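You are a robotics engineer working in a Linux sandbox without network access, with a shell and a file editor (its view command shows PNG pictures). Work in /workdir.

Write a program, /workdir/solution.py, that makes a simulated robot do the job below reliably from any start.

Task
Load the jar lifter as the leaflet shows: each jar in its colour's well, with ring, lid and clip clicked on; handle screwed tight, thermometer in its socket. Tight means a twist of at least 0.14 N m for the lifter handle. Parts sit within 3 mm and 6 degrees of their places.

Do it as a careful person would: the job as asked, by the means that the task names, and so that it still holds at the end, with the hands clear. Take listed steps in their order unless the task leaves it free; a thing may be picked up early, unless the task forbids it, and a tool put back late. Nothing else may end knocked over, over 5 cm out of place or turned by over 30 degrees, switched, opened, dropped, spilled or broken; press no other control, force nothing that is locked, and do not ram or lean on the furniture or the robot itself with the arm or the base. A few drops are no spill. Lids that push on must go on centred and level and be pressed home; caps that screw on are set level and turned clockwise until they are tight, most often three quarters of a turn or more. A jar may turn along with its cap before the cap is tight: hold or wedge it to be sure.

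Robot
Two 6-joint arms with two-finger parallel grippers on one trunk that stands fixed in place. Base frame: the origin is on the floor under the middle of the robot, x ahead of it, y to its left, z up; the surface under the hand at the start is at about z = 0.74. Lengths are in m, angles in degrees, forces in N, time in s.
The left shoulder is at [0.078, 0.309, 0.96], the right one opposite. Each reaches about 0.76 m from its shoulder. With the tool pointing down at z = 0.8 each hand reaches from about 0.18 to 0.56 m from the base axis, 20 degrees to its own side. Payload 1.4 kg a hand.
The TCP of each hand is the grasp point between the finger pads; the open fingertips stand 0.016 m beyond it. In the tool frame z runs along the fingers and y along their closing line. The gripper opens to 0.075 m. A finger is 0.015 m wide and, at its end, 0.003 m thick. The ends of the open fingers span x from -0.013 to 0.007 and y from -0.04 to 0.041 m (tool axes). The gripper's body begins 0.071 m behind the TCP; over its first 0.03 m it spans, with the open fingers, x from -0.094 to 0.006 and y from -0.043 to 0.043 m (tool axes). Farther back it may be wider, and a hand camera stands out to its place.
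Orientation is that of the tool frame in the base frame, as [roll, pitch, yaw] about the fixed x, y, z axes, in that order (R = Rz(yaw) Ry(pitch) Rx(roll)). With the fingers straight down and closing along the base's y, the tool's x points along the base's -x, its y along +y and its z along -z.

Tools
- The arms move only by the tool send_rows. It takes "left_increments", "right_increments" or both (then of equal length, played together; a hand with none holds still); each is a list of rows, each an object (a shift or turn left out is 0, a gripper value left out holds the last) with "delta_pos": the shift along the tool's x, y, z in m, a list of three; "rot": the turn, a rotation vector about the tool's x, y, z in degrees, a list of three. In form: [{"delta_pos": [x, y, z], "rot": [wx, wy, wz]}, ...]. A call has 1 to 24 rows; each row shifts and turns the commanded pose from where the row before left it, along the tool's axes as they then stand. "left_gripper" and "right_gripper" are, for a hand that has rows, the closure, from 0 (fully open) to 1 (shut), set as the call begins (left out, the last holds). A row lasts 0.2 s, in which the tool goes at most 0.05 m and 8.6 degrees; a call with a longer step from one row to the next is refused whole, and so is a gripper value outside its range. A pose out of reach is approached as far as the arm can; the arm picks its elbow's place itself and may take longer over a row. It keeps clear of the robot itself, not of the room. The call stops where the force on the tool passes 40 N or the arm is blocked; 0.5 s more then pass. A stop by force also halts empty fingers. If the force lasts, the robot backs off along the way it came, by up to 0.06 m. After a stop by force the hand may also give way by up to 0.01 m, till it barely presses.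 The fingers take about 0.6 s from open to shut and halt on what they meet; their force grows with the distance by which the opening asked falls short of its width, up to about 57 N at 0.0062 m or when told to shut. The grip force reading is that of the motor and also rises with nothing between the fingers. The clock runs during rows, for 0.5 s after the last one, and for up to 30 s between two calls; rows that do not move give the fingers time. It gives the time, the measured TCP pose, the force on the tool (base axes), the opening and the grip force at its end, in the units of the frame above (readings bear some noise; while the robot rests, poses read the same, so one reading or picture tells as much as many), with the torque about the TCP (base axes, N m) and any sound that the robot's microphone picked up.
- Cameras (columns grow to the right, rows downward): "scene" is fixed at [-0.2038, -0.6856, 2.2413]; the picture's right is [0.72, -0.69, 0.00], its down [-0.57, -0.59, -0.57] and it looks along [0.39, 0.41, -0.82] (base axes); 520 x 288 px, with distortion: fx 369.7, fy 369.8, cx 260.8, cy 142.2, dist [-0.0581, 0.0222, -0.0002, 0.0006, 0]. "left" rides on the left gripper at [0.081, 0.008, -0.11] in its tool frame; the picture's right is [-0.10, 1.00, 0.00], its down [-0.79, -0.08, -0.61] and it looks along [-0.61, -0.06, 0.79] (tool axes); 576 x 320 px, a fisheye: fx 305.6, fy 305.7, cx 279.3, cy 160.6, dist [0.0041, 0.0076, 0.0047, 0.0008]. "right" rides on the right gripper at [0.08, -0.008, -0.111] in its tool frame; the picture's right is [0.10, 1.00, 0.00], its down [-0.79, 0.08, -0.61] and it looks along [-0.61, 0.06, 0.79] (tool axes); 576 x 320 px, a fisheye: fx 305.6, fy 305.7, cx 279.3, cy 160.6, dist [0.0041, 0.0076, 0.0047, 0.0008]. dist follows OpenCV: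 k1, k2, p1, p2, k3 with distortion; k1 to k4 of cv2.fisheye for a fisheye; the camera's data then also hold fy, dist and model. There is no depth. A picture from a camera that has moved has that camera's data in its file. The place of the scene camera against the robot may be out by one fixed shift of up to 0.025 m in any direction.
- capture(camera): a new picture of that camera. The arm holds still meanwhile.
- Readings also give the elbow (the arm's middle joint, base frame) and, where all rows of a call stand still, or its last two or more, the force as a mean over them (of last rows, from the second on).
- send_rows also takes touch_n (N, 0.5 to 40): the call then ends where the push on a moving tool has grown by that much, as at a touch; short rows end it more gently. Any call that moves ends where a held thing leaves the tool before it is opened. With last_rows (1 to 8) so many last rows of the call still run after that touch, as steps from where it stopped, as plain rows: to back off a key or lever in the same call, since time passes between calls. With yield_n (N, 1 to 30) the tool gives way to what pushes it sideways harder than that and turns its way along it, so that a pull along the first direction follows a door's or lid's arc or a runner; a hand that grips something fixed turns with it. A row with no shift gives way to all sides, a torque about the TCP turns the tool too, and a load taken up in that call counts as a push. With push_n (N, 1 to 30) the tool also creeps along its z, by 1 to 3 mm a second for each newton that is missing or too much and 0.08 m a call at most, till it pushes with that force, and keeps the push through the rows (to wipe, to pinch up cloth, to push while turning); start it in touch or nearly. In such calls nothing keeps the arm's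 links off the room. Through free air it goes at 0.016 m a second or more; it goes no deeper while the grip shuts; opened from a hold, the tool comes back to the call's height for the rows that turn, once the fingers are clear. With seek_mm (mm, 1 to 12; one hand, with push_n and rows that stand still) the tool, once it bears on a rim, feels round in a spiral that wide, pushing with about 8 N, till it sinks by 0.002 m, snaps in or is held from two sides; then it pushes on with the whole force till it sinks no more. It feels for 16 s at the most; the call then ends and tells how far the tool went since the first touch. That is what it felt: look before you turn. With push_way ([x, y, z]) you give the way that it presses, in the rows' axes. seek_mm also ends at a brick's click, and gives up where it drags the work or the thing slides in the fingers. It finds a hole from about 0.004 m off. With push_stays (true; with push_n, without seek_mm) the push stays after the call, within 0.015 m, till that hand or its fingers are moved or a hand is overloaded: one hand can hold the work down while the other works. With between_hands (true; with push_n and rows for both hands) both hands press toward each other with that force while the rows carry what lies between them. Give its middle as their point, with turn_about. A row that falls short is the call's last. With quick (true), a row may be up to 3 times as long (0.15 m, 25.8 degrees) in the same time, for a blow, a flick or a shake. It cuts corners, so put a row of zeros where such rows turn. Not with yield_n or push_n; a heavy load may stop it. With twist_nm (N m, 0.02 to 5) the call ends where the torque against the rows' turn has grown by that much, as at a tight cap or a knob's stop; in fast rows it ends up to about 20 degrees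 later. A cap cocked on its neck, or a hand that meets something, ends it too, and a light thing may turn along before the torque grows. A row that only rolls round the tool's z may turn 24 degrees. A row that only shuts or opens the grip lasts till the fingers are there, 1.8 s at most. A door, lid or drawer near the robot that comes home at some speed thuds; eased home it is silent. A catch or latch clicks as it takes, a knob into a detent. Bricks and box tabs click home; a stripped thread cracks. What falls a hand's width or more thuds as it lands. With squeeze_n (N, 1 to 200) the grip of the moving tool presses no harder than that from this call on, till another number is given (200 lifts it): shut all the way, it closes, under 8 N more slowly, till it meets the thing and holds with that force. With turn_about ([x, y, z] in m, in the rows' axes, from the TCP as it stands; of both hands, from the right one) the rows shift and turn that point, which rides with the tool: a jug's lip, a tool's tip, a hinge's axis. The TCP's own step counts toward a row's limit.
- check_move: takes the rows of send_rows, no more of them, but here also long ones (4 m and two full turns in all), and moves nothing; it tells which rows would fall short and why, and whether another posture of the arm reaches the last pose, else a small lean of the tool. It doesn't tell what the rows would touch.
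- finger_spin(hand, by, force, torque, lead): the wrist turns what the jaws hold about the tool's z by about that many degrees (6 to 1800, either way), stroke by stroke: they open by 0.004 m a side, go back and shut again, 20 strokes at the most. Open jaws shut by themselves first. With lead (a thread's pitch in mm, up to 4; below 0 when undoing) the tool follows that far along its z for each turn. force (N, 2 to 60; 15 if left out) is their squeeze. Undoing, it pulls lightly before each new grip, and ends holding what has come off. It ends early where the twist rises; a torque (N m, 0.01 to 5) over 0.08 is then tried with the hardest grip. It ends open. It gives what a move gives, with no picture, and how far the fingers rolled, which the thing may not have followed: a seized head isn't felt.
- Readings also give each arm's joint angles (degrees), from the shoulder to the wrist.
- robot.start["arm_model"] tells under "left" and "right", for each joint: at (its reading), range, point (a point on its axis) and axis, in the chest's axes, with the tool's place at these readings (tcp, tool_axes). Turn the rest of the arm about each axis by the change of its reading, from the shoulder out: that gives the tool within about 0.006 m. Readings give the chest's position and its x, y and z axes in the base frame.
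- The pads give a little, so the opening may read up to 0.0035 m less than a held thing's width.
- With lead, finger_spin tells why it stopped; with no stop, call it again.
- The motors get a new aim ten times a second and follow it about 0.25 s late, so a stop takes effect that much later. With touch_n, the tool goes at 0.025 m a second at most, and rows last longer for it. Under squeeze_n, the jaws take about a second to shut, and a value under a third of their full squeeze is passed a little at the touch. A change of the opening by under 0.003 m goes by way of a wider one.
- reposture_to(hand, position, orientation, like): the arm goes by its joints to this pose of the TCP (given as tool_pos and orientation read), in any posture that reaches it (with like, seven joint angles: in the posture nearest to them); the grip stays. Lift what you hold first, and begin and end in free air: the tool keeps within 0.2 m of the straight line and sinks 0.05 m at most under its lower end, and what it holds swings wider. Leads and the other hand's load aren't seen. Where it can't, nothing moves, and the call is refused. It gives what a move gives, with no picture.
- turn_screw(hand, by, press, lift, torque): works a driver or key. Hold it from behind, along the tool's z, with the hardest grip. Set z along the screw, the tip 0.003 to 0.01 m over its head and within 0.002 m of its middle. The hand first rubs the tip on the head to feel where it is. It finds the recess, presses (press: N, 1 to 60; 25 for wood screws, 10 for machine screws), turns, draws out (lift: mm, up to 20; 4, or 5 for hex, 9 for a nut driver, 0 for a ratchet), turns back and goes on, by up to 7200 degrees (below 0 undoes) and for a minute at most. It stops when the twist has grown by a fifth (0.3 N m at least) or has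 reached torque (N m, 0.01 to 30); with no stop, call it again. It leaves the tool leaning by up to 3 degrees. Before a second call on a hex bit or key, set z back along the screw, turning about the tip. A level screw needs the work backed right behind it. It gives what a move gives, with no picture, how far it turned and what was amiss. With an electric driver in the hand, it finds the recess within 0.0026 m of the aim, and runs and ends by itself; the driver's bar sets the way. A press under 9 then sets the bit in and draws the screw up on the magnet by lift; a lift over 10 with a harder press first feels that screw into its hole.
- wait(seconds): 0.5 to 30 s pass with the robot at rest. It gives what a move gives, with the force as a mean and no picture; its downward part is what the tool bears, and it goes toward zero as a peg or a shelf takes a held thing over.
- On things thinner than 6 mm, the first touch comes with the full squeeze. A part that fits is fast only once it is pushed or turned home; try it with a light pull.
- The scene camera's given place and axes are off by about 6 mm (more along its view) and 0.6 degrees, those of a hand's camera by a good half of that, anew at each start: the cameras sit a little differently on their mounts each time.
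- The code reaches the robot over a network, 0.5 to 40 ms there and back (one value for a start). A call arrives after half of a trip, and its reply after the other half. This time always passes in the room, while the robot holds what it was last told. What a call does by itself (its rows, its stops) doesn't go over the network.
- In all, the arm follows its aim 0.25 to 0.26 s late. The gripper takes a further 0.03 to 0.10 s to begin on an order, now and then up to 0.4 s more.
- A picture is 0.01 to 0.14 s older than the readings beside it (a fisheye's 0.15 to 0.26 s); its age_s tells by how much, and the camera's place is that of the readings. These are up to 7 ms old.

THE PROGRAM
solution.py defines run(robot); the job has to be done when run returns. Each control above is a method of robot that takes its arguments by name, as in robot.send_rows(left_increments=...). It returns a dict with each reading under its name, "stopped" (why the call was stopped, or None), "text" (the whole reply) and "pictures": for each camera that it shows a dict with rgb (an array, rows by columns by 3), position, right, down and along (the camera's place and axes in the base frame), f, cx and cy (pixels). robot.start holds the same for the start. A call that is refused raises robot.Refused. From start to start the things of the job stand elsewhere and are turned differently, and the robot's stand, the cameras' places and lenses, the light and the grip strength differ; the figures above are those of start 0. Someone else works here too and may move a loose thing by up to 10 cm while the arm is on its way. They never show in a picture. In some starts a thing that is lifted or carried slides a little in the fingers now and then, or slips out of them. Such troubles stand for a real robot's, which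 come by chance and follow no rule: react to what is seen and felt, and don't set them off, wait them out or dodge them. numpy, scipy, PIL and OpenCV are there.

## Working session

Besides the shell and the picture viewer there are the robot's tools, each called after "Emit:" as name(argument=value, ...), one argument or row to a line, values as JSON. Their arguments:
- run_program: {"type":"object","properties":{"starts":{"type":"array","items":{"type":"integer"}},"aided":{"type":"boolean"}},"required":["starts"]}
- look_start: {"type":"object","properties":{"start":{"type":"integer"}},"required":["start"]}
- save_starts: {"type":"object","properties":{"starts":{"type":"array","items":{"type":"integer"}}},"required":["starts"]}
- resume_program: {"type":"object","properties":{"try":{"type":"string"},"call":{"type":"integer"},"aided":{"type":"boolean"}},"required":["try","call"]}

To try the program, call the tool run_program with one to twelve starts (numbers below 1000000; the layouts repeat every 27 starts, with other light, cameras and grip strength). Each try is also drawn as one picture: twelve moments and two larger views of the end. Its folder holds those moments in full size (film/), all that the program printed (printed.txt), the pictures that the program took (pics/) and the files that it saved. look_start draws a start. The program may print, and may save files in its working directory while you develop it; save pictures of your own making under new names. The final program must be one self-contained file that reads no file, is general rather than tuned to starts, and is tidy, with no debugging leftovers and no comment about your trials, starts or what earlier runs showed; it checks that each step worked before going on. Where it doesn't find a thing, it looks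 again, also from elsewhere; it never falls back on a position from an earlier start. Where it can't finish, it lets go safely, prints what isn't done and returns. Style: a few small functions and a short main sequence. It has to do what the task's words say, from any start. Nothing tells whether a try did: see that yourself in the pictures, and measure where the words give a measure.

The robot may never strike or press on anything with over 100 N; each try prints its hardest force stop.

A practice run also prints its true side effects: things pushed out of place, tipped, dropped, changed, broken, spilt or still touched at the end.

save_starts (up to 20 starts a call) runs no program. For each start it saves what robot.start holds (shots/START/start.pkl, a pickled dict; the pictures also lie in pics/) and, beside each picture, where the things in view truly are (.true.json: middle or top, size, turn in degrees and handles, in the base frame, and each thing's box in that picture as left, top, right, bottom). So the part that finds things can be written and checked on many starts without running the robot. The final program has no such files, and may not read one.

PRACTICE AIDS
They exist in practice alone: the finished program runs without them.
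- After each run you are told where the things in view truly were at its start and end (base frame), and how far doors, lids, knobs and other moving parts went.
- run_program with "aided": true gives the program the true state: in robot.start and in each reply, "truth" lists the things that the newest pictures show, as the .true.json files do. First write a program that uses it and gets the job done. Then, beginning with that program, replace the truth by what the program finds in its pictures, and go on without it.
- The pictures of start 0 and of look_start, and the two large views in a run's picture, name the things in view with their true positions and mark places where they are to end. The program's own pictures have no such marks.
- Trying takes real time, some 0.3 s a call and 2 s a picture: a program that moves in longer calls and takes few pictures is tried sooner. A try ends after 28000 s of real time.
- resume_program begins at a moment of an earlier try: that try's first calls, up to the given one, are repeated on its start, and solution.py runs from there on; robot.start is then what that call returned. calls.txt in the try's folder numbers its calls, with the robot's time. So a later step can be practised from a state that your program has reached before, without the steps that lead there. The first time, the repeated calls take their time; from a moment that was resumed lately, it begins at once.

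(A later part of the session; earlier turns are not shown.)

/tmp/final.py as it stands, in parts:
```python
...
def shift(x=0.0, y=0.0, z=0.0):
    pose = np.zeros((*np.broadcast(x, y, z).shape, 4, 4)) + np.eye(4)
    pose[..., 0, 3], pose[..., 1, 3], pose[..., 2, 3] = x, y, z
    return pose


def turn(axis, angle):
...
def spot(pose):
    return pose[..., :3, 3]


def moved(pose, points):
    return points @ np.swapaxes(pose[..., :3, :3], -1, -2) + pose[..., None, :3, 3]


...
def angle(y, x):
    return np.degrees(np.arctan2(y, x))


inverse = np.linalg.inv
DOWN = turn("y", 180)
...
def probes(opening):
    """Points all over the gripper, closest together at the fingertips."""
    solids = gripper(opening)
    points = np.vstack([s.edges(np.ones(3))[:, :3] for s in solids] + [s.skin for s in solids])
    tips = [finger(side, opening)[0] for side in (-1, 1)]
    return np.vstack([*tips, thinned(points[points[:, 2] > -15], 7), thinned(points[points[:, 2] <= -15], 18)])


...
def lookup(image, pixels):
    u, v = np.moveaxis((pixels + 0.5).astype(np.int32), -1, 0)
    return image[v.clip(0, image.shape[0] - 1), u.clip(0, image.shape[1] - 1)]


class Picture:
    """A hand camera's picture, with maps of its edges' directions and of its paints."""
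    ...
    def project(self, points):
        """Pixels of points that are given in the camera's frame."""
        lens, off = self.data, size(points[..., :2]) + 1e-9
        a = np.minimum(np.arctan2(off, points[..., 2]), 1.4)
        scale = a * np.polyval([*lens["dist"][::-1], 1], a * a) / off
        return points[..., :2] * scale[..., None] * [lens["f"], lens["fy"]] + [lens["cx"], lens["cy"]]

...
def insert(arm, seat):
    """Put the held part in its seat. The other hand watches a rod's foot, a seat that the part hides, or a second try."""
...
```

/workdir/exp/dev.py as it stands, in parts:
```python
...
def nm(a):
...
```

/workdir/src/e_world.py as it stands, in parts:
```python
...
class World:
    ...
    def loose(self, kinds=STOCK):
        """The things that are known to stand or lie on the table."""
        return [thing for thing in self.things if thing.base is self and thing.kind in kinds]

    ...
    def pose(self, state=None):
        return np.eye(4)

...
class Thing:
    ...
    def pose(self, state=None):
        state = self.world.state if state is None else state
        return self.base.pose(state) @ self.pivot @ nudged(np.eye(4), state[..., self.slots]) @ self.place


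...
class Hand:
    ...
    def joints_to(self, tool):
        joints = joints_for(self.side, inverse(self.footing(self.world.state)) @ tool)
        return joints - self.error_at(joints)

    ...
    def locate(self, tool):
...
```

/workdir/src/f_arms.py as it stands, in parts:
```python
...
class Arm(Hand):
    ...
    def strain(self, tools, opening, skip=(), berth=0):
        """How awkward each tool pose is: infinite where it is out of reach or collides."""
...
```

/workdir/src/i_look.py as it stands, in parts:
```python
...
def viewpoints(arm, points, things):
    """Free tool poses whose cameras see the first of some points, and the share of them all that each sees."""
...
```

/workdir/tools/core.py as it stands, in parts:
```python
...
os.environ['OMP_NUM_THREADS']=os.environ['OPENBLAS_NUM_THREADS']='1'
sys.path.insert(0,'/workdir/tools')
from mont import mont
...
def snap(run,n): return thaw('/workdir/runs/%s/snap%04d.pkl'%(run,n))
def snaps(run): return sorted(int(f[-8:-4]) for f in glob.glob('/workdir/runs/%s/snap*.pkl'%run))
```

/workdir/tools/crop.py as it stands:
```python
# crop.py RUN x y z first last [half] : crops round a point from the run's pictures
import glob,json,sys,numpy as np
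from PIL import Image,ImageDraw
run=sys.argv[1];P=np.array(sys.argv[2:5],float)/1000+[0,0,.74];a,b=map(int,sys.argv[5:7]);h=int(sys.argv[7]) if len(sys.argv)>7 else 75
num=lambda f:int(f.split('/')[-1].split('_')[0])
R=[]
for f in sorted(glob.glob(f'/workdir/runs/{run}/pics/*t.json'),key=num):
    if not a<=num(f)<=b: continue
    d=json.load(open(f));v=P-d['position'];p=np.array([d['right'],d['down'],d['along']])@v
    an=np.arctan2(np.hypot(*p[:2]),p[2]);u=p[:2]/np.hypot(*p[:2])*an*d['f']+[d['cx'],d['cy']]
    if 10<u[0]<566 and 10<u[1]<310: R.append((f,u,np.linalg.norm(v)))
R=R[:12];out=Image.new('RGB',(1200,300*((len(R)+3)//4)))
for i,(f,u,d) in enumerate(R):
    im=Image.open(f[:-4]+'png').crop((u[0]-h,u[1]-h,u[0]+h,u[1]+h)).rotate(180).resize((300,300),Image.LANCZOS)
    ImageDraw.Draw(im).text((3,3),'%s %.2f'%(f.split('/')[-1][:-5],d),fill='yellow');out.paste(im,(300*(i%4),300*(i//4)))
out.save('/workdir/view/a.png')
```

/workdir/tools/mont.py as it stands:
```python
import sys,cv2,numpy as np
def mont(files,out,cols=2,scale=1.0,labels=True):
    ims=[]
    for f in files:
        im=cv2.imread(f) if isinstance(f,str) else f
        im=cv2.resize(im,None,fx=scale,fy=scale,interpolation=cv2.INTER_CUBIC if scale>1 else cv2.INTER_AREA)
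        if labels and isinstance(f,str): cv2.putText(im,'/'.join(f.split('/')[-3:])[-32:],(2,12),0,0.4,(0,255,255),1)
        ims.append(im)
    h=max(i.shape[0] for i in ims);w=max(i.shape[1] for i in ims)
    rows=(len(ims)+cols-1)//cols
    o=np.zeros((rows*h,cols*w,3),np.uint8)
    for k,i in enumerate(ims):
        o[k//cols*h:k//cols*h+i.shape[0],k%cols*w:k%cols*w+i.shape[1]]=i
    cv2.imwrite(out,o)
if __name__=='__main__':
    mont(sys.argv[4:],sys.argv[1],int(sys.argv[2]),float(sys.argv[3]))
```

View /workdir/view/a.png

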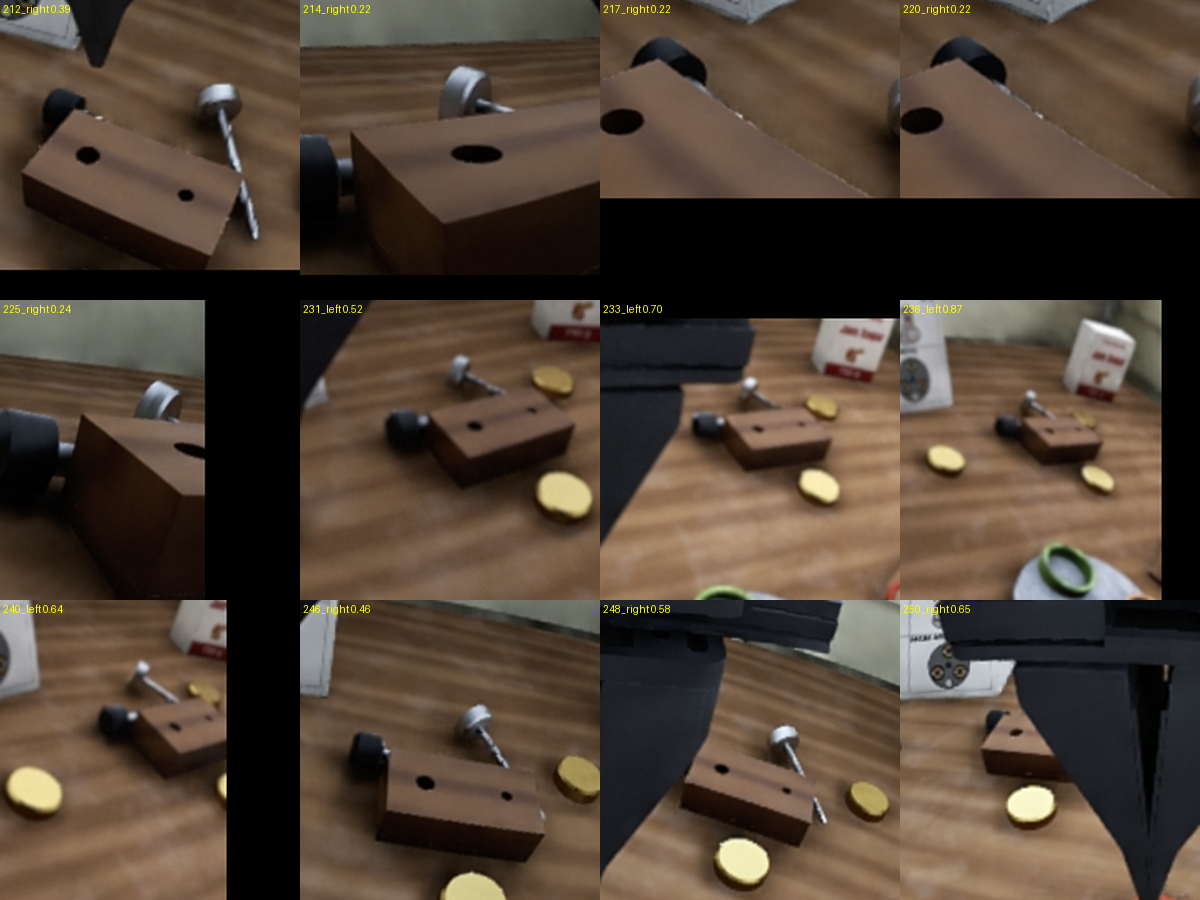

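```bash
cd /workdir; cat > tools/p1.py <<'E'
import sys;sys.path.insert(0,'/workdir/tools')
from core import *
for run in sys.argv[1:]:
    run=run.replace('_','_start');n=[k for k in snaps(run) if k>66][0];w,a,p,T=snap(run,n)
    arm=w.arms[1];arm.grip=lambda *a:None;arm.opening=0;arm.picture=lambda:Picture(p.data,arm)
    L=w.arms[0];L.locate(L.home)
    b=w.loose(['block'])[0]
    side=np.sign(b.pose()[0,1]);pts=moved(b.pose(),np.array([(x,50*side,12) for x in (0,-25,25,-50,50)]))
    t0=time.time();tools,sh=viewpoints(arm,pts,[])
    E=spot(tools@arm.lens);steep=(E[:,2]-12)/(pts[0,0]-E[:,0])
    print(run,nm(b.pose()),'yaw%.0f'%angle(b.pose()[1,0],b.pose()[0,0]),len(tools),(sh==1).sum(),[(E[i].round(),spot(tools[i]).round()) for i in np.argsort(-sh)[:2]],'%.1fs'%(time.time()-t0))
E
python3 tools/p1.py 035_182 033_144 035_160 035_161 035_177 035_167 035_169 035_173 035_180 033_152 033_157 033_137 2>&1 | sed 's/array//g;s/\.0//g' | cut -c1-200; python3 tools/crop.py 036_start1008 788 -135 12 60 112 70
```

```text
035_start182 [ 616 -195    0] yaw90 1 1 [(([ 504, -366,  296]), ([ 503, -259,  211]))] 0.5s
033_start144 [ 613 -145    0] yaw90 2 1 [(([ 515, -329,  296]), ([ 506, -222,  211])), (([ 544, -261,  254]), ([ 532, -170,  152]))] 0.4s
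035_start160 [ 658 -199    0] yaw90 0 0 [] 0.6s
035_start161 [621 -99   0] yaw90 0 0 [] 0.7s
035_start177 [615 -97   0] yaw91 0 0 [] 0.8s
035_start167 [ 738 -157    0] yaw97 0 0 [] 0.2s
035_start169 [ 612 -294    0] yaw80 2 1 [(([ 472, -443,  296]), ([ 490, -337,  211])), (([ 517, -385,  254]), ([ 528, -294,  152]))] 0.6s
035_start173 [ 627 -199    0] yaw90 0 0 [] 0.6s
035_start180 [ 667 -109    0] yaw91 0 0 [] 0.4s
033_start152 [ 623 -300    0] yaw90 0 0 [] 0.8s
033_start157 [ 620 -194    0] yaw90 0 0 [] 0.9s
033_start137 [ 635 -191    0] yaw91 0 0 [] 0.8s
```

View /workdir/view/a.png

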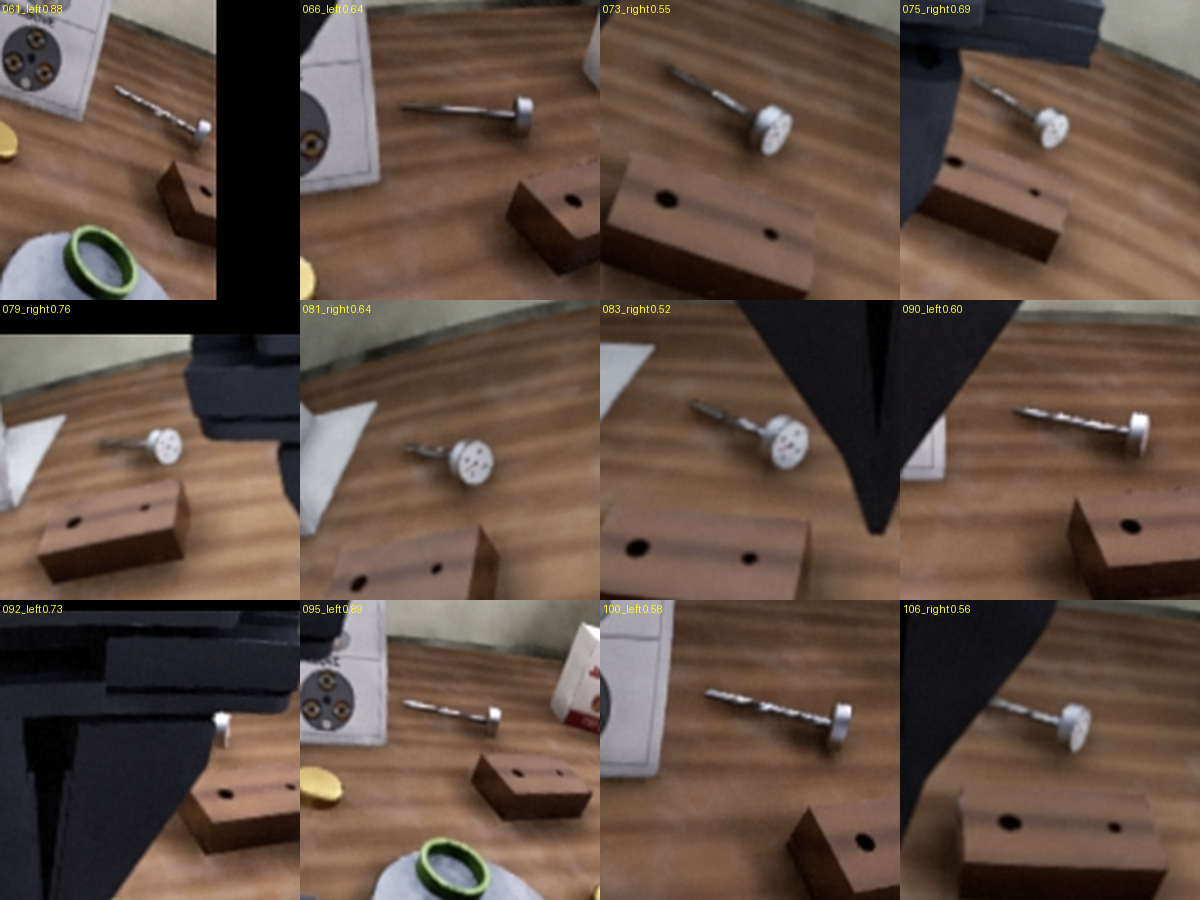

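```bash
cd /workdir; cat > tools/p2.py <<'E'
import sys;sys.path.insert(0,'/workdir/tools')
from core import *
run='035_start182';n=[k for k in snaps(run) if k>66][0];w,a,p,T=snap(run,n)
arm=w.arms[1];arm.opening=0;pic=Picture(p.data,arm);L=w.arms[0];L.locate(L.home);b=w.loose(['block'])[0]
rng=np.random.default_rng(1)
for row in eval(sys.argv[1]):
    R=np.array(row)+np.vstack([[10,0,10,0,3,0],rng.uniform([0,-50,0,-20,0,0],[50,50,20,20,12,0],(200,6))*.4])
    x,y,z,yaw,tilt,spin=R.T
    tools=shift(x,y*arm.sign,z)@turn('z',yaw*arm.sign)@turn('y',-tilt)@DOWN@turn('z',spin*arm.sign)
    q=arm.joints_to(tools);st=arm.strain(tools,75,berth=10);cam=tools[0]@arm.lens
    P=moved(tools,probes(0))
    print(row,'ok%.2f'%np.isfinite(st).mean(),'q',q[0].round(),'q3min%.0f'%q[:,2].min(),'cam',spot(cam).round(),'xmax%.0f zmin%.0f'%(P[...,0].max(),P[...,2].min()))
    for X in (665,720,790):
        pts=np.array([(X,Y,12) for Y in range(-500,101,20)]);px=pic.project(moved(inverse(cam),pts))
        print('   ',X,''.join('#' if s else '.' for s in lookup(pic.free,px)),'shadow %.0f'%(26*(X-15-cam[0,3])/(cam[2,3]-38)))
E
python3 tools/p2.py "[(570,120,200,-18,25,-80),(570,120,200,-18,25,80),(600,370,200,5,25,-80),(590,100,200,-18,35,80),(625,380,200,5,35,-80)]"
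```

```text
(570, 120, 200, -18, 25, -80) ok1.00 q [ 13.0  43.0 -32.0 -40.0   6.0 -76.0] q3min-46 cam [488.0 -68.0 298.0] xmax646 zmin185
    665 #######################........ shadow 16
    720 #.........##############....... shadow 22
    790 ..............############..... shadow 29
(570, 120, 200, -18, 25, 80) ok1.00 q [ 23.0  43.0 -32.0 -39.0   1.0  75.0] q3min-48 cam [ 550.0 -214.0  305.0] xmax606 zmin184
    665 ...................########.... shadow 10
    720 ....................########### shadow 15
    790 .....................########## shadow 22
(600, 370, 200, 5, 25, -80) ok1.00 q [-14.0  45.0 -36.0 -38.0   7.0 -73.0] q3min-59 cam [ 546.0 -286.0  298.0] xmax653 zmin184
    665 ########....................... shadow 10
    720 .#######....................... shadow 16
    790 #########...................... shadow 23
(590, 100, 200, -18, 35, 80) ok1.00 q [ 24.0  41.0 -23.0 -56.0  -1.0  74.0] q3min-39 cam [ 555.0 -199.0  294.0] xmax622 zmin186
    665 ....................########### shadow 10
    720 .....................#########. shadow 15
    790 ......................######### shadow 22
(625, 380, 200, 5, 35, -80) ok1.00 q [-15.0  42.0 -26.0 -55.0   9.0 -73.0] q3min-42 cam [ 557.0 -295.0  284.0] xmax659 zmin186
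    665 #######........................ shadow 10
    720 #######........................ shadow 16
    790 #######........................ shadow 23
```

```bash
cd /workdir && md5sum solution.py bak/final_036.py && wc -l solution.py && diff -rq src bak/src_036; cat src/i_look.py
```

```text
cb931d245c1641c27830b2fc23f85515  solution.py
cb931d245c1641c27830b2fc23f85515  bak/final_036.py
1851 solution.py

# --------------------------------------------------------------------------------- looking round

# Where the left hand goes to see its half of the table: x, y, z, yaw, tilt.
LOOKOUTS = np.array([(400, 70, 220, -15, 8), (250, 140, 250, -20, -3), (220, 380, 250, 15, -3),
                     (400, 440, 240, 20, 3), (470, 250, 220, -5, 10)])


def overview(world, stray):
    """Pictures of the whole table, from the lookouts or from places some way off them."""
    for arm in world.arms:
        arm.other.travel(arm.other.home)
        for x, y, z, yaw, tilt in LOOKOUTS + stray * world.random.uniform([0, -50, 0, -20, 0], [50, 50, 20, 20, 12], (5, 5)):
            tool = shift(x, y * arm.sign, z) @ turn("z", yaw * arm.sign) @ turn("y", -tilt) @ DOWN
            if np.isfinite(arm.strain(tool[None], 75, berth=10)):
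                arm.travel(tool, 0)
                yield arm.picture()


def surroundings(thing, reach):
    return middle(thing)[:2] + [[-reach], [reach]]


def scrutinize(thing):
    """Look for a thing from close by, around the place where it is thought to be."""
    world, pictures = thing.world, []
    for arm in world.arms:
        if size(middle(thing) - SHOULDER[arm.side]) < max(720, remoteness(thing) + 60):
            arm.other.travel(arm.other.home)
            pictures += [arm.picture() for _ in vantages(arm, middle(thing) + [0, 0, thing.pose()[2, 3] + 15], [thing])]
    return Finder(world, pictures, surroundings(thing, 110)).find(thing)


def rummage(thing, finder):
    """Find a thing that may have fallen: where it seems to lie, or else where it was lost."""
    known, lost = thing in thing.world.things, thing.pose()
    finders = [Finder(thing.world, finder.pictures, surroundings(thing, 200))] * known + [finder]
    if any([finder.find(thing, least=0.42) for finder in finders]) and scrutinize(thing):
        return True
    return known and scrutinize(thing.lay(lost, 5))


def survey(world):
    """Find everything that stands on the table; look again from elsewhere while something is missing."""
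    leaning = [thing for thing in world.loose() if thing.askew(thing.pose()) and not thing.fallen]  # known from close by
    sought = sorted((t for t in world.stock if t.base is world and t not in leaning), key=lambda thing: thing.fallen)
    for stray in (0.3, 1, 1):
        finder = Finder(world, list(overview(world, stray)))
        for thing in list(sought):
            if rummage(thing, finder) if thing.fallen else finder.find(thing):
                sought.remove(thing)
            thing.fallen = thing in sought and thing.kind in HOLDS and (thing in world.things or stray == 1)
        if not sought:
            break
    world.things[:] = [thing for thing in world.things if thing not in sought or thing.kind not in HOLDS]
    world.stale = False


def circle_lifter(arm, views):
    """View the lifter from these distances, yaws and tilts."""
    lifter = arm.world.lifter
    for n, (distance, yaw, tilt) in enumerate(views):
        away = spot(lifter.pose()) - SHOULDER[arm.side]
        tilts = tilt + np.clip((size(away[:2]) - 470) / 4, 0, 30) + np.arange(0, 30, 5)
        focus = shift(*spot(lifter.pose()) + [0, 0, 30]) @ turn("z", angle(away[1], away[0]) + yaw)
        tools = focus @ turn("y", -tilts) @ DOWN @ shift(z=-distance)
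        arm.travel(tools[np.isfinite(arm.strain(tools, 75)).argmax()], 75 * (n % 2))
        picture = arm.picture()
        arm.fit_fingers(picture)
        if not sight(picture, lifter):
            raise Setback("the lifter is not where it was")


def calibrate(world):
    """Find the lifter and learn both arms' errors on it; the last view shows that it has stayed put."""
    found = (p for p in overview(world, 0.3) if Finder(world, [p]).find(world.lifter, 25))
    picture = next(found, None)
    if not picture:
        raise Setback("the lifter is nowhere to be seen")
    first = next(arm for arm in world.arms if arm.side == picture.hand.side)
    views = [(170, 0, 10), (130, 40, 8), (130, -40, 8), (130, 0, 30), (190, -15, -8), (100, 0, 3)]
    for arm, count in ((first, 6), (first.other, 6), (first, 1)):
        arm.other.travel(arm.other.home)
        circle_lifter(arm, views[:count])


def watch(arm, *things):
    """See that these things and their neighbours are where they should be; False if they are all hidden."""
    picture, world = arm.picture(), arm.world
    if arm.held:
        arm.held.jolt(1.4)
        sight(picture, arm.held)
    near = [t for t in world.loose() if t not in things and size(spot(t.pose()) - spot(arm.pose())) < 200]
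    seen = {thing: sight(picture, thing) for thing in (*things, *near)}
    for thing in seen:
        if seen[thing] is False and thing.base is world:
            before = thing.pose()
            seen[thing] = not thing.fallen and Finder(world, [picture], surroundings(thing, 260)).find(thing)
            if not seen[thing] and thing in things or size(moved(thing.pose() - before, thing.skin)).max() > 12:
                thing.fallen = thing.kind in HOLDS
                raise Setback(f"the {thing.kind} is not where it was")
    return any(seen[thing] for thing in things)


def viewpoints(arm, points, things):
    """Free tool poses whose cameras see the first of some points, and the share of them all that each sees."""
    arm.grip(0)
    picture, away = arm.picture(), points[0] - SHOULDER[arm.side]
    yaw, tilt, aside, ahead, far = arm.world.random.uniform([-80, -10, -38, 15, 170], [80, 50, 38, 35, 380], (1500, 5)).T
    in_view = spot(arm.lens) + spot(turn("y", -ahead) @ turn("x", aside) @ shift(z=far))
    tools = shift(*points[0]) @ turn("z", angle(away[1], away[0]) + yaw) @ turn("y", -tilt) @ DOWN @ shift(*-in_view.T)
    tools = tools[arm.strain(tools, 0, berth=15) < 1][:300]
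    seen = lookup(picture.free, picture.project(moved(inverse(tools @ arm.lens), points)))
    screens = [t for t in arm.world.things if t not in (arm.body, *things) and size(spot(t.pose()) - points[0]) < 300]
    seen &= np.reshape([arm.world.unhidden(points, eye, screens) for eye in spot(tools @ arm.lens)], seen.shape) > 0
    return tools[seen[:, 0]], seen[seen[:, 0]].mean(1)


def vantages(arm, foot, things):
    """Take a hand to two places, far apart, from which it sees a point and what stands over it."""
    upward = between([0, 0, 0], [0, 0, np.clip(things[-1].extent, 100, 130)], 10)
    tools, shares = viewpoints(arm, foot + np.vstack([upward, 50 * circle(1, 1) - [0, 0, 8]]), things)
    rays = spot(tools @ arm.lens) - foot
    squares = size(rays)[:, None, None] ** 2
    worth = (np.eye(3) * squares - rays[:, None] * rays[..., None]) * (300 * shares[:, None, None] / squares) ** 2
    doubt = np.trace(inverse(worth[:, None] + worth + np.eye(3) / 100)[..., :2, :2], 0, 2, 3)
    ranking = doubt.min(1, initial=np.inf).argsort()
    for _ in range(2):
        for chosen in itertools.islice((n for n in ranking[:30] if arm.route(tools[n], 0) is not None), 1):
            arm.travel(tools[chosen])
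            yield
            ranking = doubt[chosen].argsort()


def observe(arm, foot, things):
    """Look at a part on or over its seat from two sides; False if it or its base isn't seen."""
    seen = [arm.look(*things) for _ in vantages(arm, foot, things)]
    return any(any(view[:-1]) for view in seen) and any(view[-1] for view in seen)
```

```bash
cd /workdir && ls && ls src tools && cat mkfinal && cat tools/p2.py && cat tools/mk2.sh
```

```text
bak
exp
mk
mkfinal
pics
runs
shots
solution.py
src
start0
tools
view
src:
a_geom.py
b_shapes.py
c_models.py
d_vision.py
e_world.py
f_arms.py
g_find.py
h_plan.py
i_look.py
j_skills.py
k_fit.py
l_job.py

tools:
aims.py
core.py
crop.py
crops.py
d1.py
d3.py
dims.py
dims2.py
drops.py
f1.py
f2.py
f3.py
f4.py
feas.py
fing.py
fing2.py
fing3.py
fing4.py
g1.py
g2.py
g3.py
h1.py
kin.py
kin2.py
lay.py
lg.sh
lif.py
mem.py
mk2.sh
mock.py
mock2.py
mont.py
mv.py
p1.py
p2.py
par.sh
peck.py
pf.py
pics.py
pl.py
plot2.py
plotlay.py
q1.py
q2.py
q3.py
q4.py
q5.py
q6.py
q7.py
q8.py
q9.py
r1.py
r2.py
r2.sh
r3.py
raw.py
s1.py
see.py
slide.py
slips.py
sm.py
sub.py
t1.py
t10.py
t11.py
t12.py
t13.py
t14.py
t2.py
t3.py
t4.py
t5.py
t6.py
t7.py
t8.py
t9.py
tr.py
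u1.py
u2.py
u3.py
u4.py
u5.py
vis.py
wl.py
#!/usr/bin/env python3
import glob,re
s=''.join(open(f).read() for f in sorted(glob.glob('/workdir/src/[a-y]_*.py')))
s=re.sub(r'\n+# -{20,} ([^\n]*)\n',lambda m:'\n\n\n# '+(' '+m[1]).rjust(98,'-')+'\n',s)
s=re.sub(r'\n{4,}','\n\n\n',s).rstrip()+'\n'
compile(s,'solution.py','exec');open('/workdir/solution.py','w').write(s)
import sys;sys.path.insert(0,'/workdir/tools')
from core import *
run='035_start182';n=[k for k in snaps(run) if k>66][0];w,a,p,T=snap(run,n)
arm=w.arms[1];arm.opening=0;pic=Picture(p.data,arm);L=w.arms[0];L.locate(L.home);b=w.loose(['block'])[0]
rng=np.random.default_rng(1)
for row in eval(sys.argv[1]):
    R=np.array(row)+np.vstack([[10,0,10,0,3,0],rng.uniform([0,-50,0,-20,0,0],[50,50,20,20,12,0],(200,6))*.4])
    x,y,z,yaw,tilt,spin=R.T
    tools=shift(x,y*arm.sign,z)@turn('z',yaw*arm.sign)@turn('y',-tilt)@DOWN@turn('z',spin*arm.sign)
    q=arm.joints_to(tools);st=arm.strain(tools,75,berth=10);cam=tools[0]@arm.lens
    P=moved(tools,probes(0))
    print(row,'ok%.2f'%np.isfinite(st).mean(),'q',q[0].round(),'q3min%.0f'%q[:,2].min(),'cam',spot(cam).round(),'xmax%.0f zmin%.0f'%(P[...,0].max(),P[...,2].min()))
    for X in (665,720,790):
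        pts=np.array([(X,Y,12) for Y in range(-500,101,20)]);px=pic.project(moved(inverse(cam),pts))
        print('   ',X,''.join('#' if s else '.' for s in lookup(pic.free,px)),'shadow %.0f'%(26*(X-15-cam[0,3])/(cam[2,3]-38)))
#!/bin/bash
# mock on layouts, print condensed logs
cd /workdir; printf '%s\n' "$@" | xargs -P2 -I{} sh -c "timeout ${T:-280} python3 tools/mock2.py {} > /tmp/mockout{} 2>&1"
for n in "$@"; do echo "== $(tail -1 /tmp/mockout$n)"; grep -E "${G:-direct|pick|SETBACK|Error|cpu|observe}" /tmp/mock$n/log.txt | cut -c1-${C:-110} | head -${H:-14}; done
```

```bash
cd /workdir && ls runs | tail -14 && cat runs/036_start1019/printed.txt | head -30 && cat src/l_job.py
```

```text
035_start182
035_start185
036_start1008
036_start1009
036_start1010
036_start1011
036_start1012
036_start1013
036_start1014
036_start1015
036_start1016
036_start1017
036_start1018
036_start1019
Setback: no handle is to be seen
Setback: no handle is to be seen
Setback: no handle is to be seen
Setback: the ring doesn't sit right
The lifter is loaded.


# -------------------------------------------------------------------------------------- the job


def advance(world, seat):
    """Take the next step toward filling a seat."""
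    arm = next((arm for arm in world.arms if arm.held), None)
    way, blockers = best_haul(world.lifter)
    for part in world.loose([seat.kind]):
        if part.kind == "handle" and part.pose()[2, 2] > 0.9 and not part.fallen:  # only its stud keeps it upright
            seat.part = part
    if world.stale and not arm:
        survey(world)
    elif seat.part:
        if seat.kind == "handle":
            tighten(world, seat)
        seat.take(seat.part)
        seat.done = True
    elif arm and arm.chances and world.errand:
        rake(seat.base)
    elif arm and arm.chances:
        insert(arm, seat)
    elif arm:
        put_down(arm, leans_at(arm.held, seat.pose()) if arm.held.kind == seat.kind else None)
    elif way.any() and world.lifter.shoves < 4:
        haul(world.lifter, way, blockers)
    else:
        take_up(world, seat)


def fill(world, seat):
    """Work on a seat until it is done, starting afresh after each setback; False if it can't be done."""
    setbacks, shaken = 0, False
    for _ in range(60):
        try:
            for arm in world.arms if shaken else ():
                withdraw(arm)
            shaken = False
            advance(world, world.errand or seat)
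        except Setback as setback:
            print("Setback:", setback)
            setbacks, shaken, world.stale, world.errand = setbacks + setback.weight, True, True, None
        if seat.done or setbacks > 9:
            break
    return seat.done


def get_bearings(world):
    """Calibrate the arms and find the things, beginning anew if the lifter is moved meanwhile."""
    prior = world.state, world.cov, list(world.things)
    for _ in range(5):
        try:
            calibrate(world)
            survey(world)
            return True
        except Setback as setback:
            print("Setback:", setback)
            world.state, world.cov, world.things[:] = prior
    return False


def clear_away(world):
    """Set down what is still held, and take both hands away."""
    for arm in world.arms * 2:
        try:
            if arm.held:
                put_down(arm)
            withdraw(arm)
        except Setback as setback:
            print("Setback:", setback)


def run(robot):
    world = World()
    for side in SHOULDER:
        Arm(robot, world, side)
    going = get_bearings(world)
    seats = seats_in_order(world)
    try:
        for seat in seats:
            going = going and fill(world, seat)
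    finally:
        clear_away(world)
        undone = [f"{seat.kind} on the {seat.base.kind}" for seat in seats if not seat.done]
        print("Not done: " + ", ".join(undone) if undone else "The lifter is loaded.")
```

```bash
cd /workdir && cat src/g_find.py && ls exp && cat mk
```

```text
# -------------------------------------------------------------------------------- finding things

CELL = 4
TABLE_SPAN = np.array([(140, -720), (920, 720)])


class Finder:
    """Finds things on a part of the table, from the paints that some pictures show at each height."""

    def __init__(self, world, pictures, span=TABLE_SPAN):
        self.world, self.pictures, self.rays = world, pictures, {}
        self.x, self.y = np.meshgrid(*(np.arange(*ends, CELL) for ends in np.transpose(span)), indexing="ij")
        self.nearness = [np.float32(500 / size(self.cells(25) - spot(p.camera))) ** 4 for p in pictures]

    def cells(self, height):
        return np.dstack([self.x, self.y, np.full(self.x.shape, height)])

    def unexplained(self, picture, sought):
        share = picture.free.astype(np.float32)
        for thing in self.world.things:
            for solid in thing.solids if thing.kind in STOCK and not thing.rides_on(sought) else ():
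                share *= 1 - picture.cover(thing.pose(), [solid]) * picture.paint(solid.paint)
        return share

    def layer(self, paint, level):
        """How well each cell at a height shows a paint, mostly as the nearest cameras see it."""
        if level not in self.rays:
            self.rays[level] = [lookup(np.arange(p.free.size, dtype=np.int32).reshape(p.free.shape),
                                       p.pixels(self.cells(level * CELL))) for p in self.pictures]
        weights = [near * share.take(rays) for near, share, rays in zip(self.nearness, self.shares, self.rays[level])]
        fits = (weight * p.paint(paint).take(rays) for weight, p, rays in zip(weights, self.pictures, self.rays[level]))
        layer = sum(fits, np.float32(0 * self.x)) / (sum(weights) + 0.1)
        if paint == "steel":  # wide grey areas are paper
            layer *= 1 - cv2.dilate(np.uint8(blurred(self.layer("grey", level), 6) > 0.62), np.ones((9, 9)))
        return layer

    def guesses(self, thing, lie, heights):
        """Poses where a thing's paints show on it and not beside it, the likeliest first."""
        yaws = np.arange(0, TURNS.get(thing.kind, 1) if abs(lie[2, 2]) > 0.99 else 360, 5 if thing.extent > 70 else 12)
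        rests = (shift(z=heights)[:, None] @ turn("z", yaws) @ lie).reshape(-1, 4, 4)
        self.shares, layer = [self.unexplained(p, thing) for p in self.pictures], functools.cache(self.layer)
        rng, scores = np.random.default_rng(0), np.zeros((len(rests), *self.x.shape), np.float32)
        tops = {solid: solid.skin[solid.gap(solid.skin + lie[2, :3]) > 0.3] for solid in thing.solids}
        painted = [(solid, top) for solid, top in tops.items() if solid.paint in PAINTS and len(top)]
        for solid, top in painted:
            around = rng.choice(top, 400) + rng.normal(0, [12, 12, 0], (400, 3)) @ lie[:3, :3]
            points = np.vstack([top[np.arange(24) * len(top) // 24], around[thing.gap(around) > 8][:24]])
            for score, cells in zip(scores, (moved(rests, points) / CELL).round().astype(int)):
                fits = [np.roll(layer(solid.paint, k), (-i, -j), (0, 1)) for i, j, k in cells]
                score += np.log(np.clip(sum(fits[:24]) / 24 - sum(fits[24:]) / 28, 0.02, 1)) / len(painted)
        while scores.max() > np.log(0.06):
            n, i, j = np.unravel_index(scores.argmax(), scores.shape)
            yield shift(self.x[i, j], self.y[i, j]) @ rests[n]
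            alike = size(step_between(rests[n], rests) / [1, 1, 10, 1, 1, 30]) < 1
            scores[alike[:, None, None] & (np.hypot(self.x - self.x[i, j], self.y - self.y[i, j]) < 25)] = -9

    def candidates(self, thing):
        """A thing's known pose, then guesses: for its usual lie, or for any lie and height if it may have fallen."""
        if thing in self.world.things:
            yield thing.pose()
        if thing.fallen:
            for lie, heights in itertools.product(LIES[thing.kind], ([0], [12, 24])):
                yield from itertools.islice(self.guesses(thing, lie, heights), 9 // len(LIES[thing.kind]) + 1)
        else:
            heights = [20, 0] if thing.kind == "ring" else [0]
            yield from itertools.islice(self.guesses(thing, LIES[thing.kind][0], heights), 19)

    def check(self, thing):
        """Match a thing in the pictures that show it best, and tell how well it fits."""
        skin, fits, weights = moved(thing.pose(), thing.skin), [0], [0.2 if thing.askew(thing.pose()) else 0.03]
        views = [(lookup(p.free, p.pixels(skin)).mean() ** 2 * 400 / size(skin - spot(p.camera)).mean(), p)
                 for p in self.pictures]
        for worth, picture in sorted(views, key=lambda view: -view[0])[:3]:
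            self.world.fade(picture.hand.play, PLAY, 0)
            match = Match(picture, thing)
            fits, weights = fits + [match.merit], weights + [worth * match.seen**2]
            if match.merit > 0.42:
                match.accept()
            elif match.seen > 0.8:
                break
        skin = moved(thing.pose(), thing.skin)
        gaps = self.world.gaps(skin, [t for t in self.world.things if t.rides_on(thing) or t.kind not in STOCK], -5)
        return np.average(fits, weights=weights) * (np.mean(gaps < 2) < 0.5 and skin[:, 0].mean() > TABLE_SPAN[0, 0])

    def choose(self, thing, poses, doubt, least):
        """Put a thing near the pose where it fits best, and tell how well; 0, with nothing changed, if it fits at none."""
        world, best, most = self.world, None, least
        before = world.state, world.cov, dict(vars(thing))
        for n, pose in enumerate(poses):
            merit = self.check(thing.lay(pose, doubt + thing.extent / 25))
            merit -= 0.2 * (thing.fallen and n > 0 and not 165 < middle(thing)[0] < 730)  # the table's edges mislead
            if merit > most:
                best, most = (world.state, world.cov, dict(vars(thing))), merit
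            world.state, world.cov, thing.__dict__ = *before[:2], dict(before[2])
            if most > 0.58 + 0.15 / (1 + n) and not thing.fallen:
                break
        if best:
            world.state, world.cov, thing.__dict__ = best
            world.things += [thing] * (thing not in world.things)
        return most if best else 0

    def find(self, thing, doubt=5, least=0.52):
        """Put a thing where it is; a rod that crosses another thing may have its tip higher than it seems at first."""
        merit = self.choose(thing, self.candidates(thing), doubt, least)
        if merit and thing.kind in RODS and any(thing in burdens(other) for other in self.world.loose()):
            head = thing.pose() @ RODS[thing.kind]
            propped = head @ turn("z", angle(-head[2, 0], head[2, 1])) @ turn("x", 14) @ inverse(RODS[thing.kind])
            self.choose(thing, [propped], doubt, merit - 0.01)
        return merit > 0

base.py
common.py
dev.py
drop2.py
e1.py
e2.py
e3.py
e4.py
e5.py
e6.py
e7.py
e8.py
inj.py
none.py
p1.py
p2.py
p3.py
p4.py
p5.py
p6.py
p7.py
p8.py
therm.py
#!/bin/sh
cd /workdir; cat src/[a-y]_*.py exp/dev.py exp/common.py "$@" > solution.py
```

```bash
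cd /workdir && timeout 250 python3 tools/p2.py "[(600,110,200,-18,35,-100),(625,380,200,5,35,90),(570,120,200,-18,25,-80),(570,120,200,-18,25,-90),(600,400,200,5,30,80),(590,420,200,10,28,90),(580,250,200,-5,25,90),(580,250,200,-5,25,-90)]"; cat exp/p8.py; cat exp/p7.py | head -30; ls runs/036_start1019 runs/036_start1019/pics | head -60
```

```text
(600, 110, 200, -18, 35, -100) ok1.00 q [ 13.0  39.0 -18.0 -60.0   7.0 -97.0] q3min-28 cam [525.0 -53.0 301.0] xmax648 zmin185
    665 ...........############........ shadow 12
    720 .............##########........ shadow 18
    790 ................########....... shadow 25
(625, 380, 200, 5, 35, 90) ok1.00 q [ -4.0  39.0 -20.0 -58.0   3.0  89.0] q3min-29 cam [ 566.0 -455.0  302.0] xmax660 zmin186
    665 ....###############............ shadow 8
    720 ....############............... shadow 14
    790 ....########................... shadow 21
(570, 120, 200, -18, 25, -80) ok1.00 q [ 13.0  43.0 -32.0 -40.0   6.0 -76.0] q3min-50 cam [488.0 -68.0 298.0] xmax647 zmin184
    665 #######################........ shadow 16
    720 #.........##############....... shadow 22
    790 ..............############..... shadow 29
(570, 120, 200, -18, 25, -90) ok1.00 q [ 13.0  41.0 -27.0 -42.0   6.0 -86.0] q3min-43 cam [499.0 -62.0 304.0] xmax641 zmin185
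    665 ..........#############........ shadow 15
    720 ................########....... shadow 20
    790 .............############...... shadow 27
(600, 400, 200, 5, 30, 80) ok1.00 q [ -7.0  39.0 -23.0 -50.0   4.0  81.0] q3min-35 cam [ 538.0 -474.0  300.0] xmax655 zmin185
    665 ....##################......... shadow 11
    720 ....############............... shadow 17
    790 ...########.................... shadow 24
(590, 420, 200, 10, 28, 90) ok1.00 q [ -9.0  38.0 -22.0 -48.0   2.0  88.0] q3min-33 cam [ 537.0 -490.0  309.0] xmax645 zmin185
    665 ..############................. shadow 11
    720 ..########..................... shadow 16
    790 ..###########.................. shadow 23
(580, 250, 200, -5, 25, 90) ok1.00 q [ 10.0  36.0 -20.0 -45.0   1.0  85.0] q3min-31 cam [ 552.0 -334.0  312.0] xmax621 zmin185
    665 ...........#########........... shadow 9
    720 ............###########........ shadow 15
    790 .............################## shadow 21
(580, 250, 200, -5, 25, -90) ok1.00 q [ -1.0  36.0 -20.0 -45.0   6.0 -85.0] q3min-31 cam [ 524.0 -175.0  304.0] xmax632 zmin185
    665 .....##########................ shadow 12
    720 .......########................ shadow 18
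    790 ..##############............... shadow 24
def main(robot):
    w=World()
    for s in SHOULDER: Arm(robot,w,s)
    get_bearings(w);rng=np.random.default_rng(int(robot.start['left_tool_pos'][0]*1e4))
    for _ in range(6):
        try:
            way,b=best_haul(w.lifter);a=next((a for a in w.arms if a.held),None)
            if a: put_down(a)
            elif way.any(): haul(w.lifter,way,b)
        except Setback as e: recover(w)
    done=[]
    for k in ['clip','lid','ring','clip','lid',list(JARS)[rng.integers(3)]]:
        try:
            g,p=min(((best_grasp(p,p.pose()),p) for p in w.loose([k]) if p not in done),key=lambda x:x[0].cost)
            if g.cost==NEVER: continue
            pick(p,g);a=g.arm;done.append(p)
            goal=spun(a,w.lifter.pose()@shift(*list(WELLS.values())[rng.integers(3)],60 if k in JARS else 122))[1]@inverse(a.grasp())
            path=a.route(goal,a.opening);m=max(2,int(len(path)*rng.uniform(.4,.95)))
            a.follow(path[1:m]);a.held=None;say('DROP',k,p.pose()[:3,3]);w.things.remove(p);p.lay(shift(*spot(p.pose())[:2]),5)
            a.follow(path[m-1:],opening=min(75,a.opening+6));a.glide(shift(z=40)@a.pose())
        except Setback as e: say('SETBACK',e)
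    for a in w.arms: withdraw(a)
    say('FINAL');survey(w)
def main(robot):
    w=resumed(robot,'024_start15',208);eye,a=w.arms;part=a.held;seat=Seat('handle',w.lifter);rng=np.random.default_rng(2)
    home=spun(a,seat.pose(),10)[1]
    def spin(d): seat.spin=inverse(seat.pose())@shift(*spot(seat.pose()-home))@home@turn('z',d)
    def look(tag):
        part.jolt(.4);w.lifter.jolt(.2);eye.look(w.lifter,part);say('X',tag,step_between(seat.pose(),part.pose())[:5],tz('handle'),tz('lifter'))
    for n in range(16):
        off=spot(turn('z',rng.uniform(0,360))@shift(2.2));spin(0)
        a.glide(shift(*off)@seat.tool(a,15),3);a.settle(shift(*off)@seat.tool(a,13),[1,1,2,2,2,15],a.grasp(),2)
        m=n%4
        a.follow(a.dipped(a.joints,np.linspace(2,seat.height(part)-10+6,5)),free=False);look('dip')
        if tz('handle')[0]>32:
            t=np.linspace(0,1,44);xy=spot(turn('z',t*360*5)@shift(1+t*[2,4][m%2]))
            path=a.joints_to(shift(*xy.T)@seat.tool(a,10));a.follow(path+a.windup([0,0,-[1,2.5][m//2]],spot(part.pose())),free=False)
            look('method %d'%m)
        for k in range(4):
            if k: spin(8*k);a.glide(seat.tool(a,12),2,free=False)
            a.glide(seat.tool(a,18),2,free=False);look('up')
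            if tz('handle')[0]>37: break
        else: break
runs/036_start1019:
calls.txt
film
film.png
pics
printed.txt
solution.py

runs/036_start1019/pics:
000_left.json
000_left.png
000_right.json
000_right.png
000_scene.json
000_scene.png
005_left.json
005_left.png
009_left.json
009_left.png
011_left.json
011_left.png
014_left.json
014_left.png
016_left.json
016_left.png
019_left.json
019_left.png
021_left.json
021_left.png
028_right.json
028_right.png
031_right.json
031_right.png
033_right.json
033_right.png
036_right.json
036_right.png
038_right.json
038_right.png
041_right.json
041_right.png
048_left.json
048_left.png
052_left.json
052_left.png
054_left.json
054_left.png
058_left.json
058_left.png
060_left.json
060_left.png
063_left.json
063_left.png
070_right.json
070_right.png
072_right.json
072_right.png
076_right.json
076_right.png
078_right.json
```

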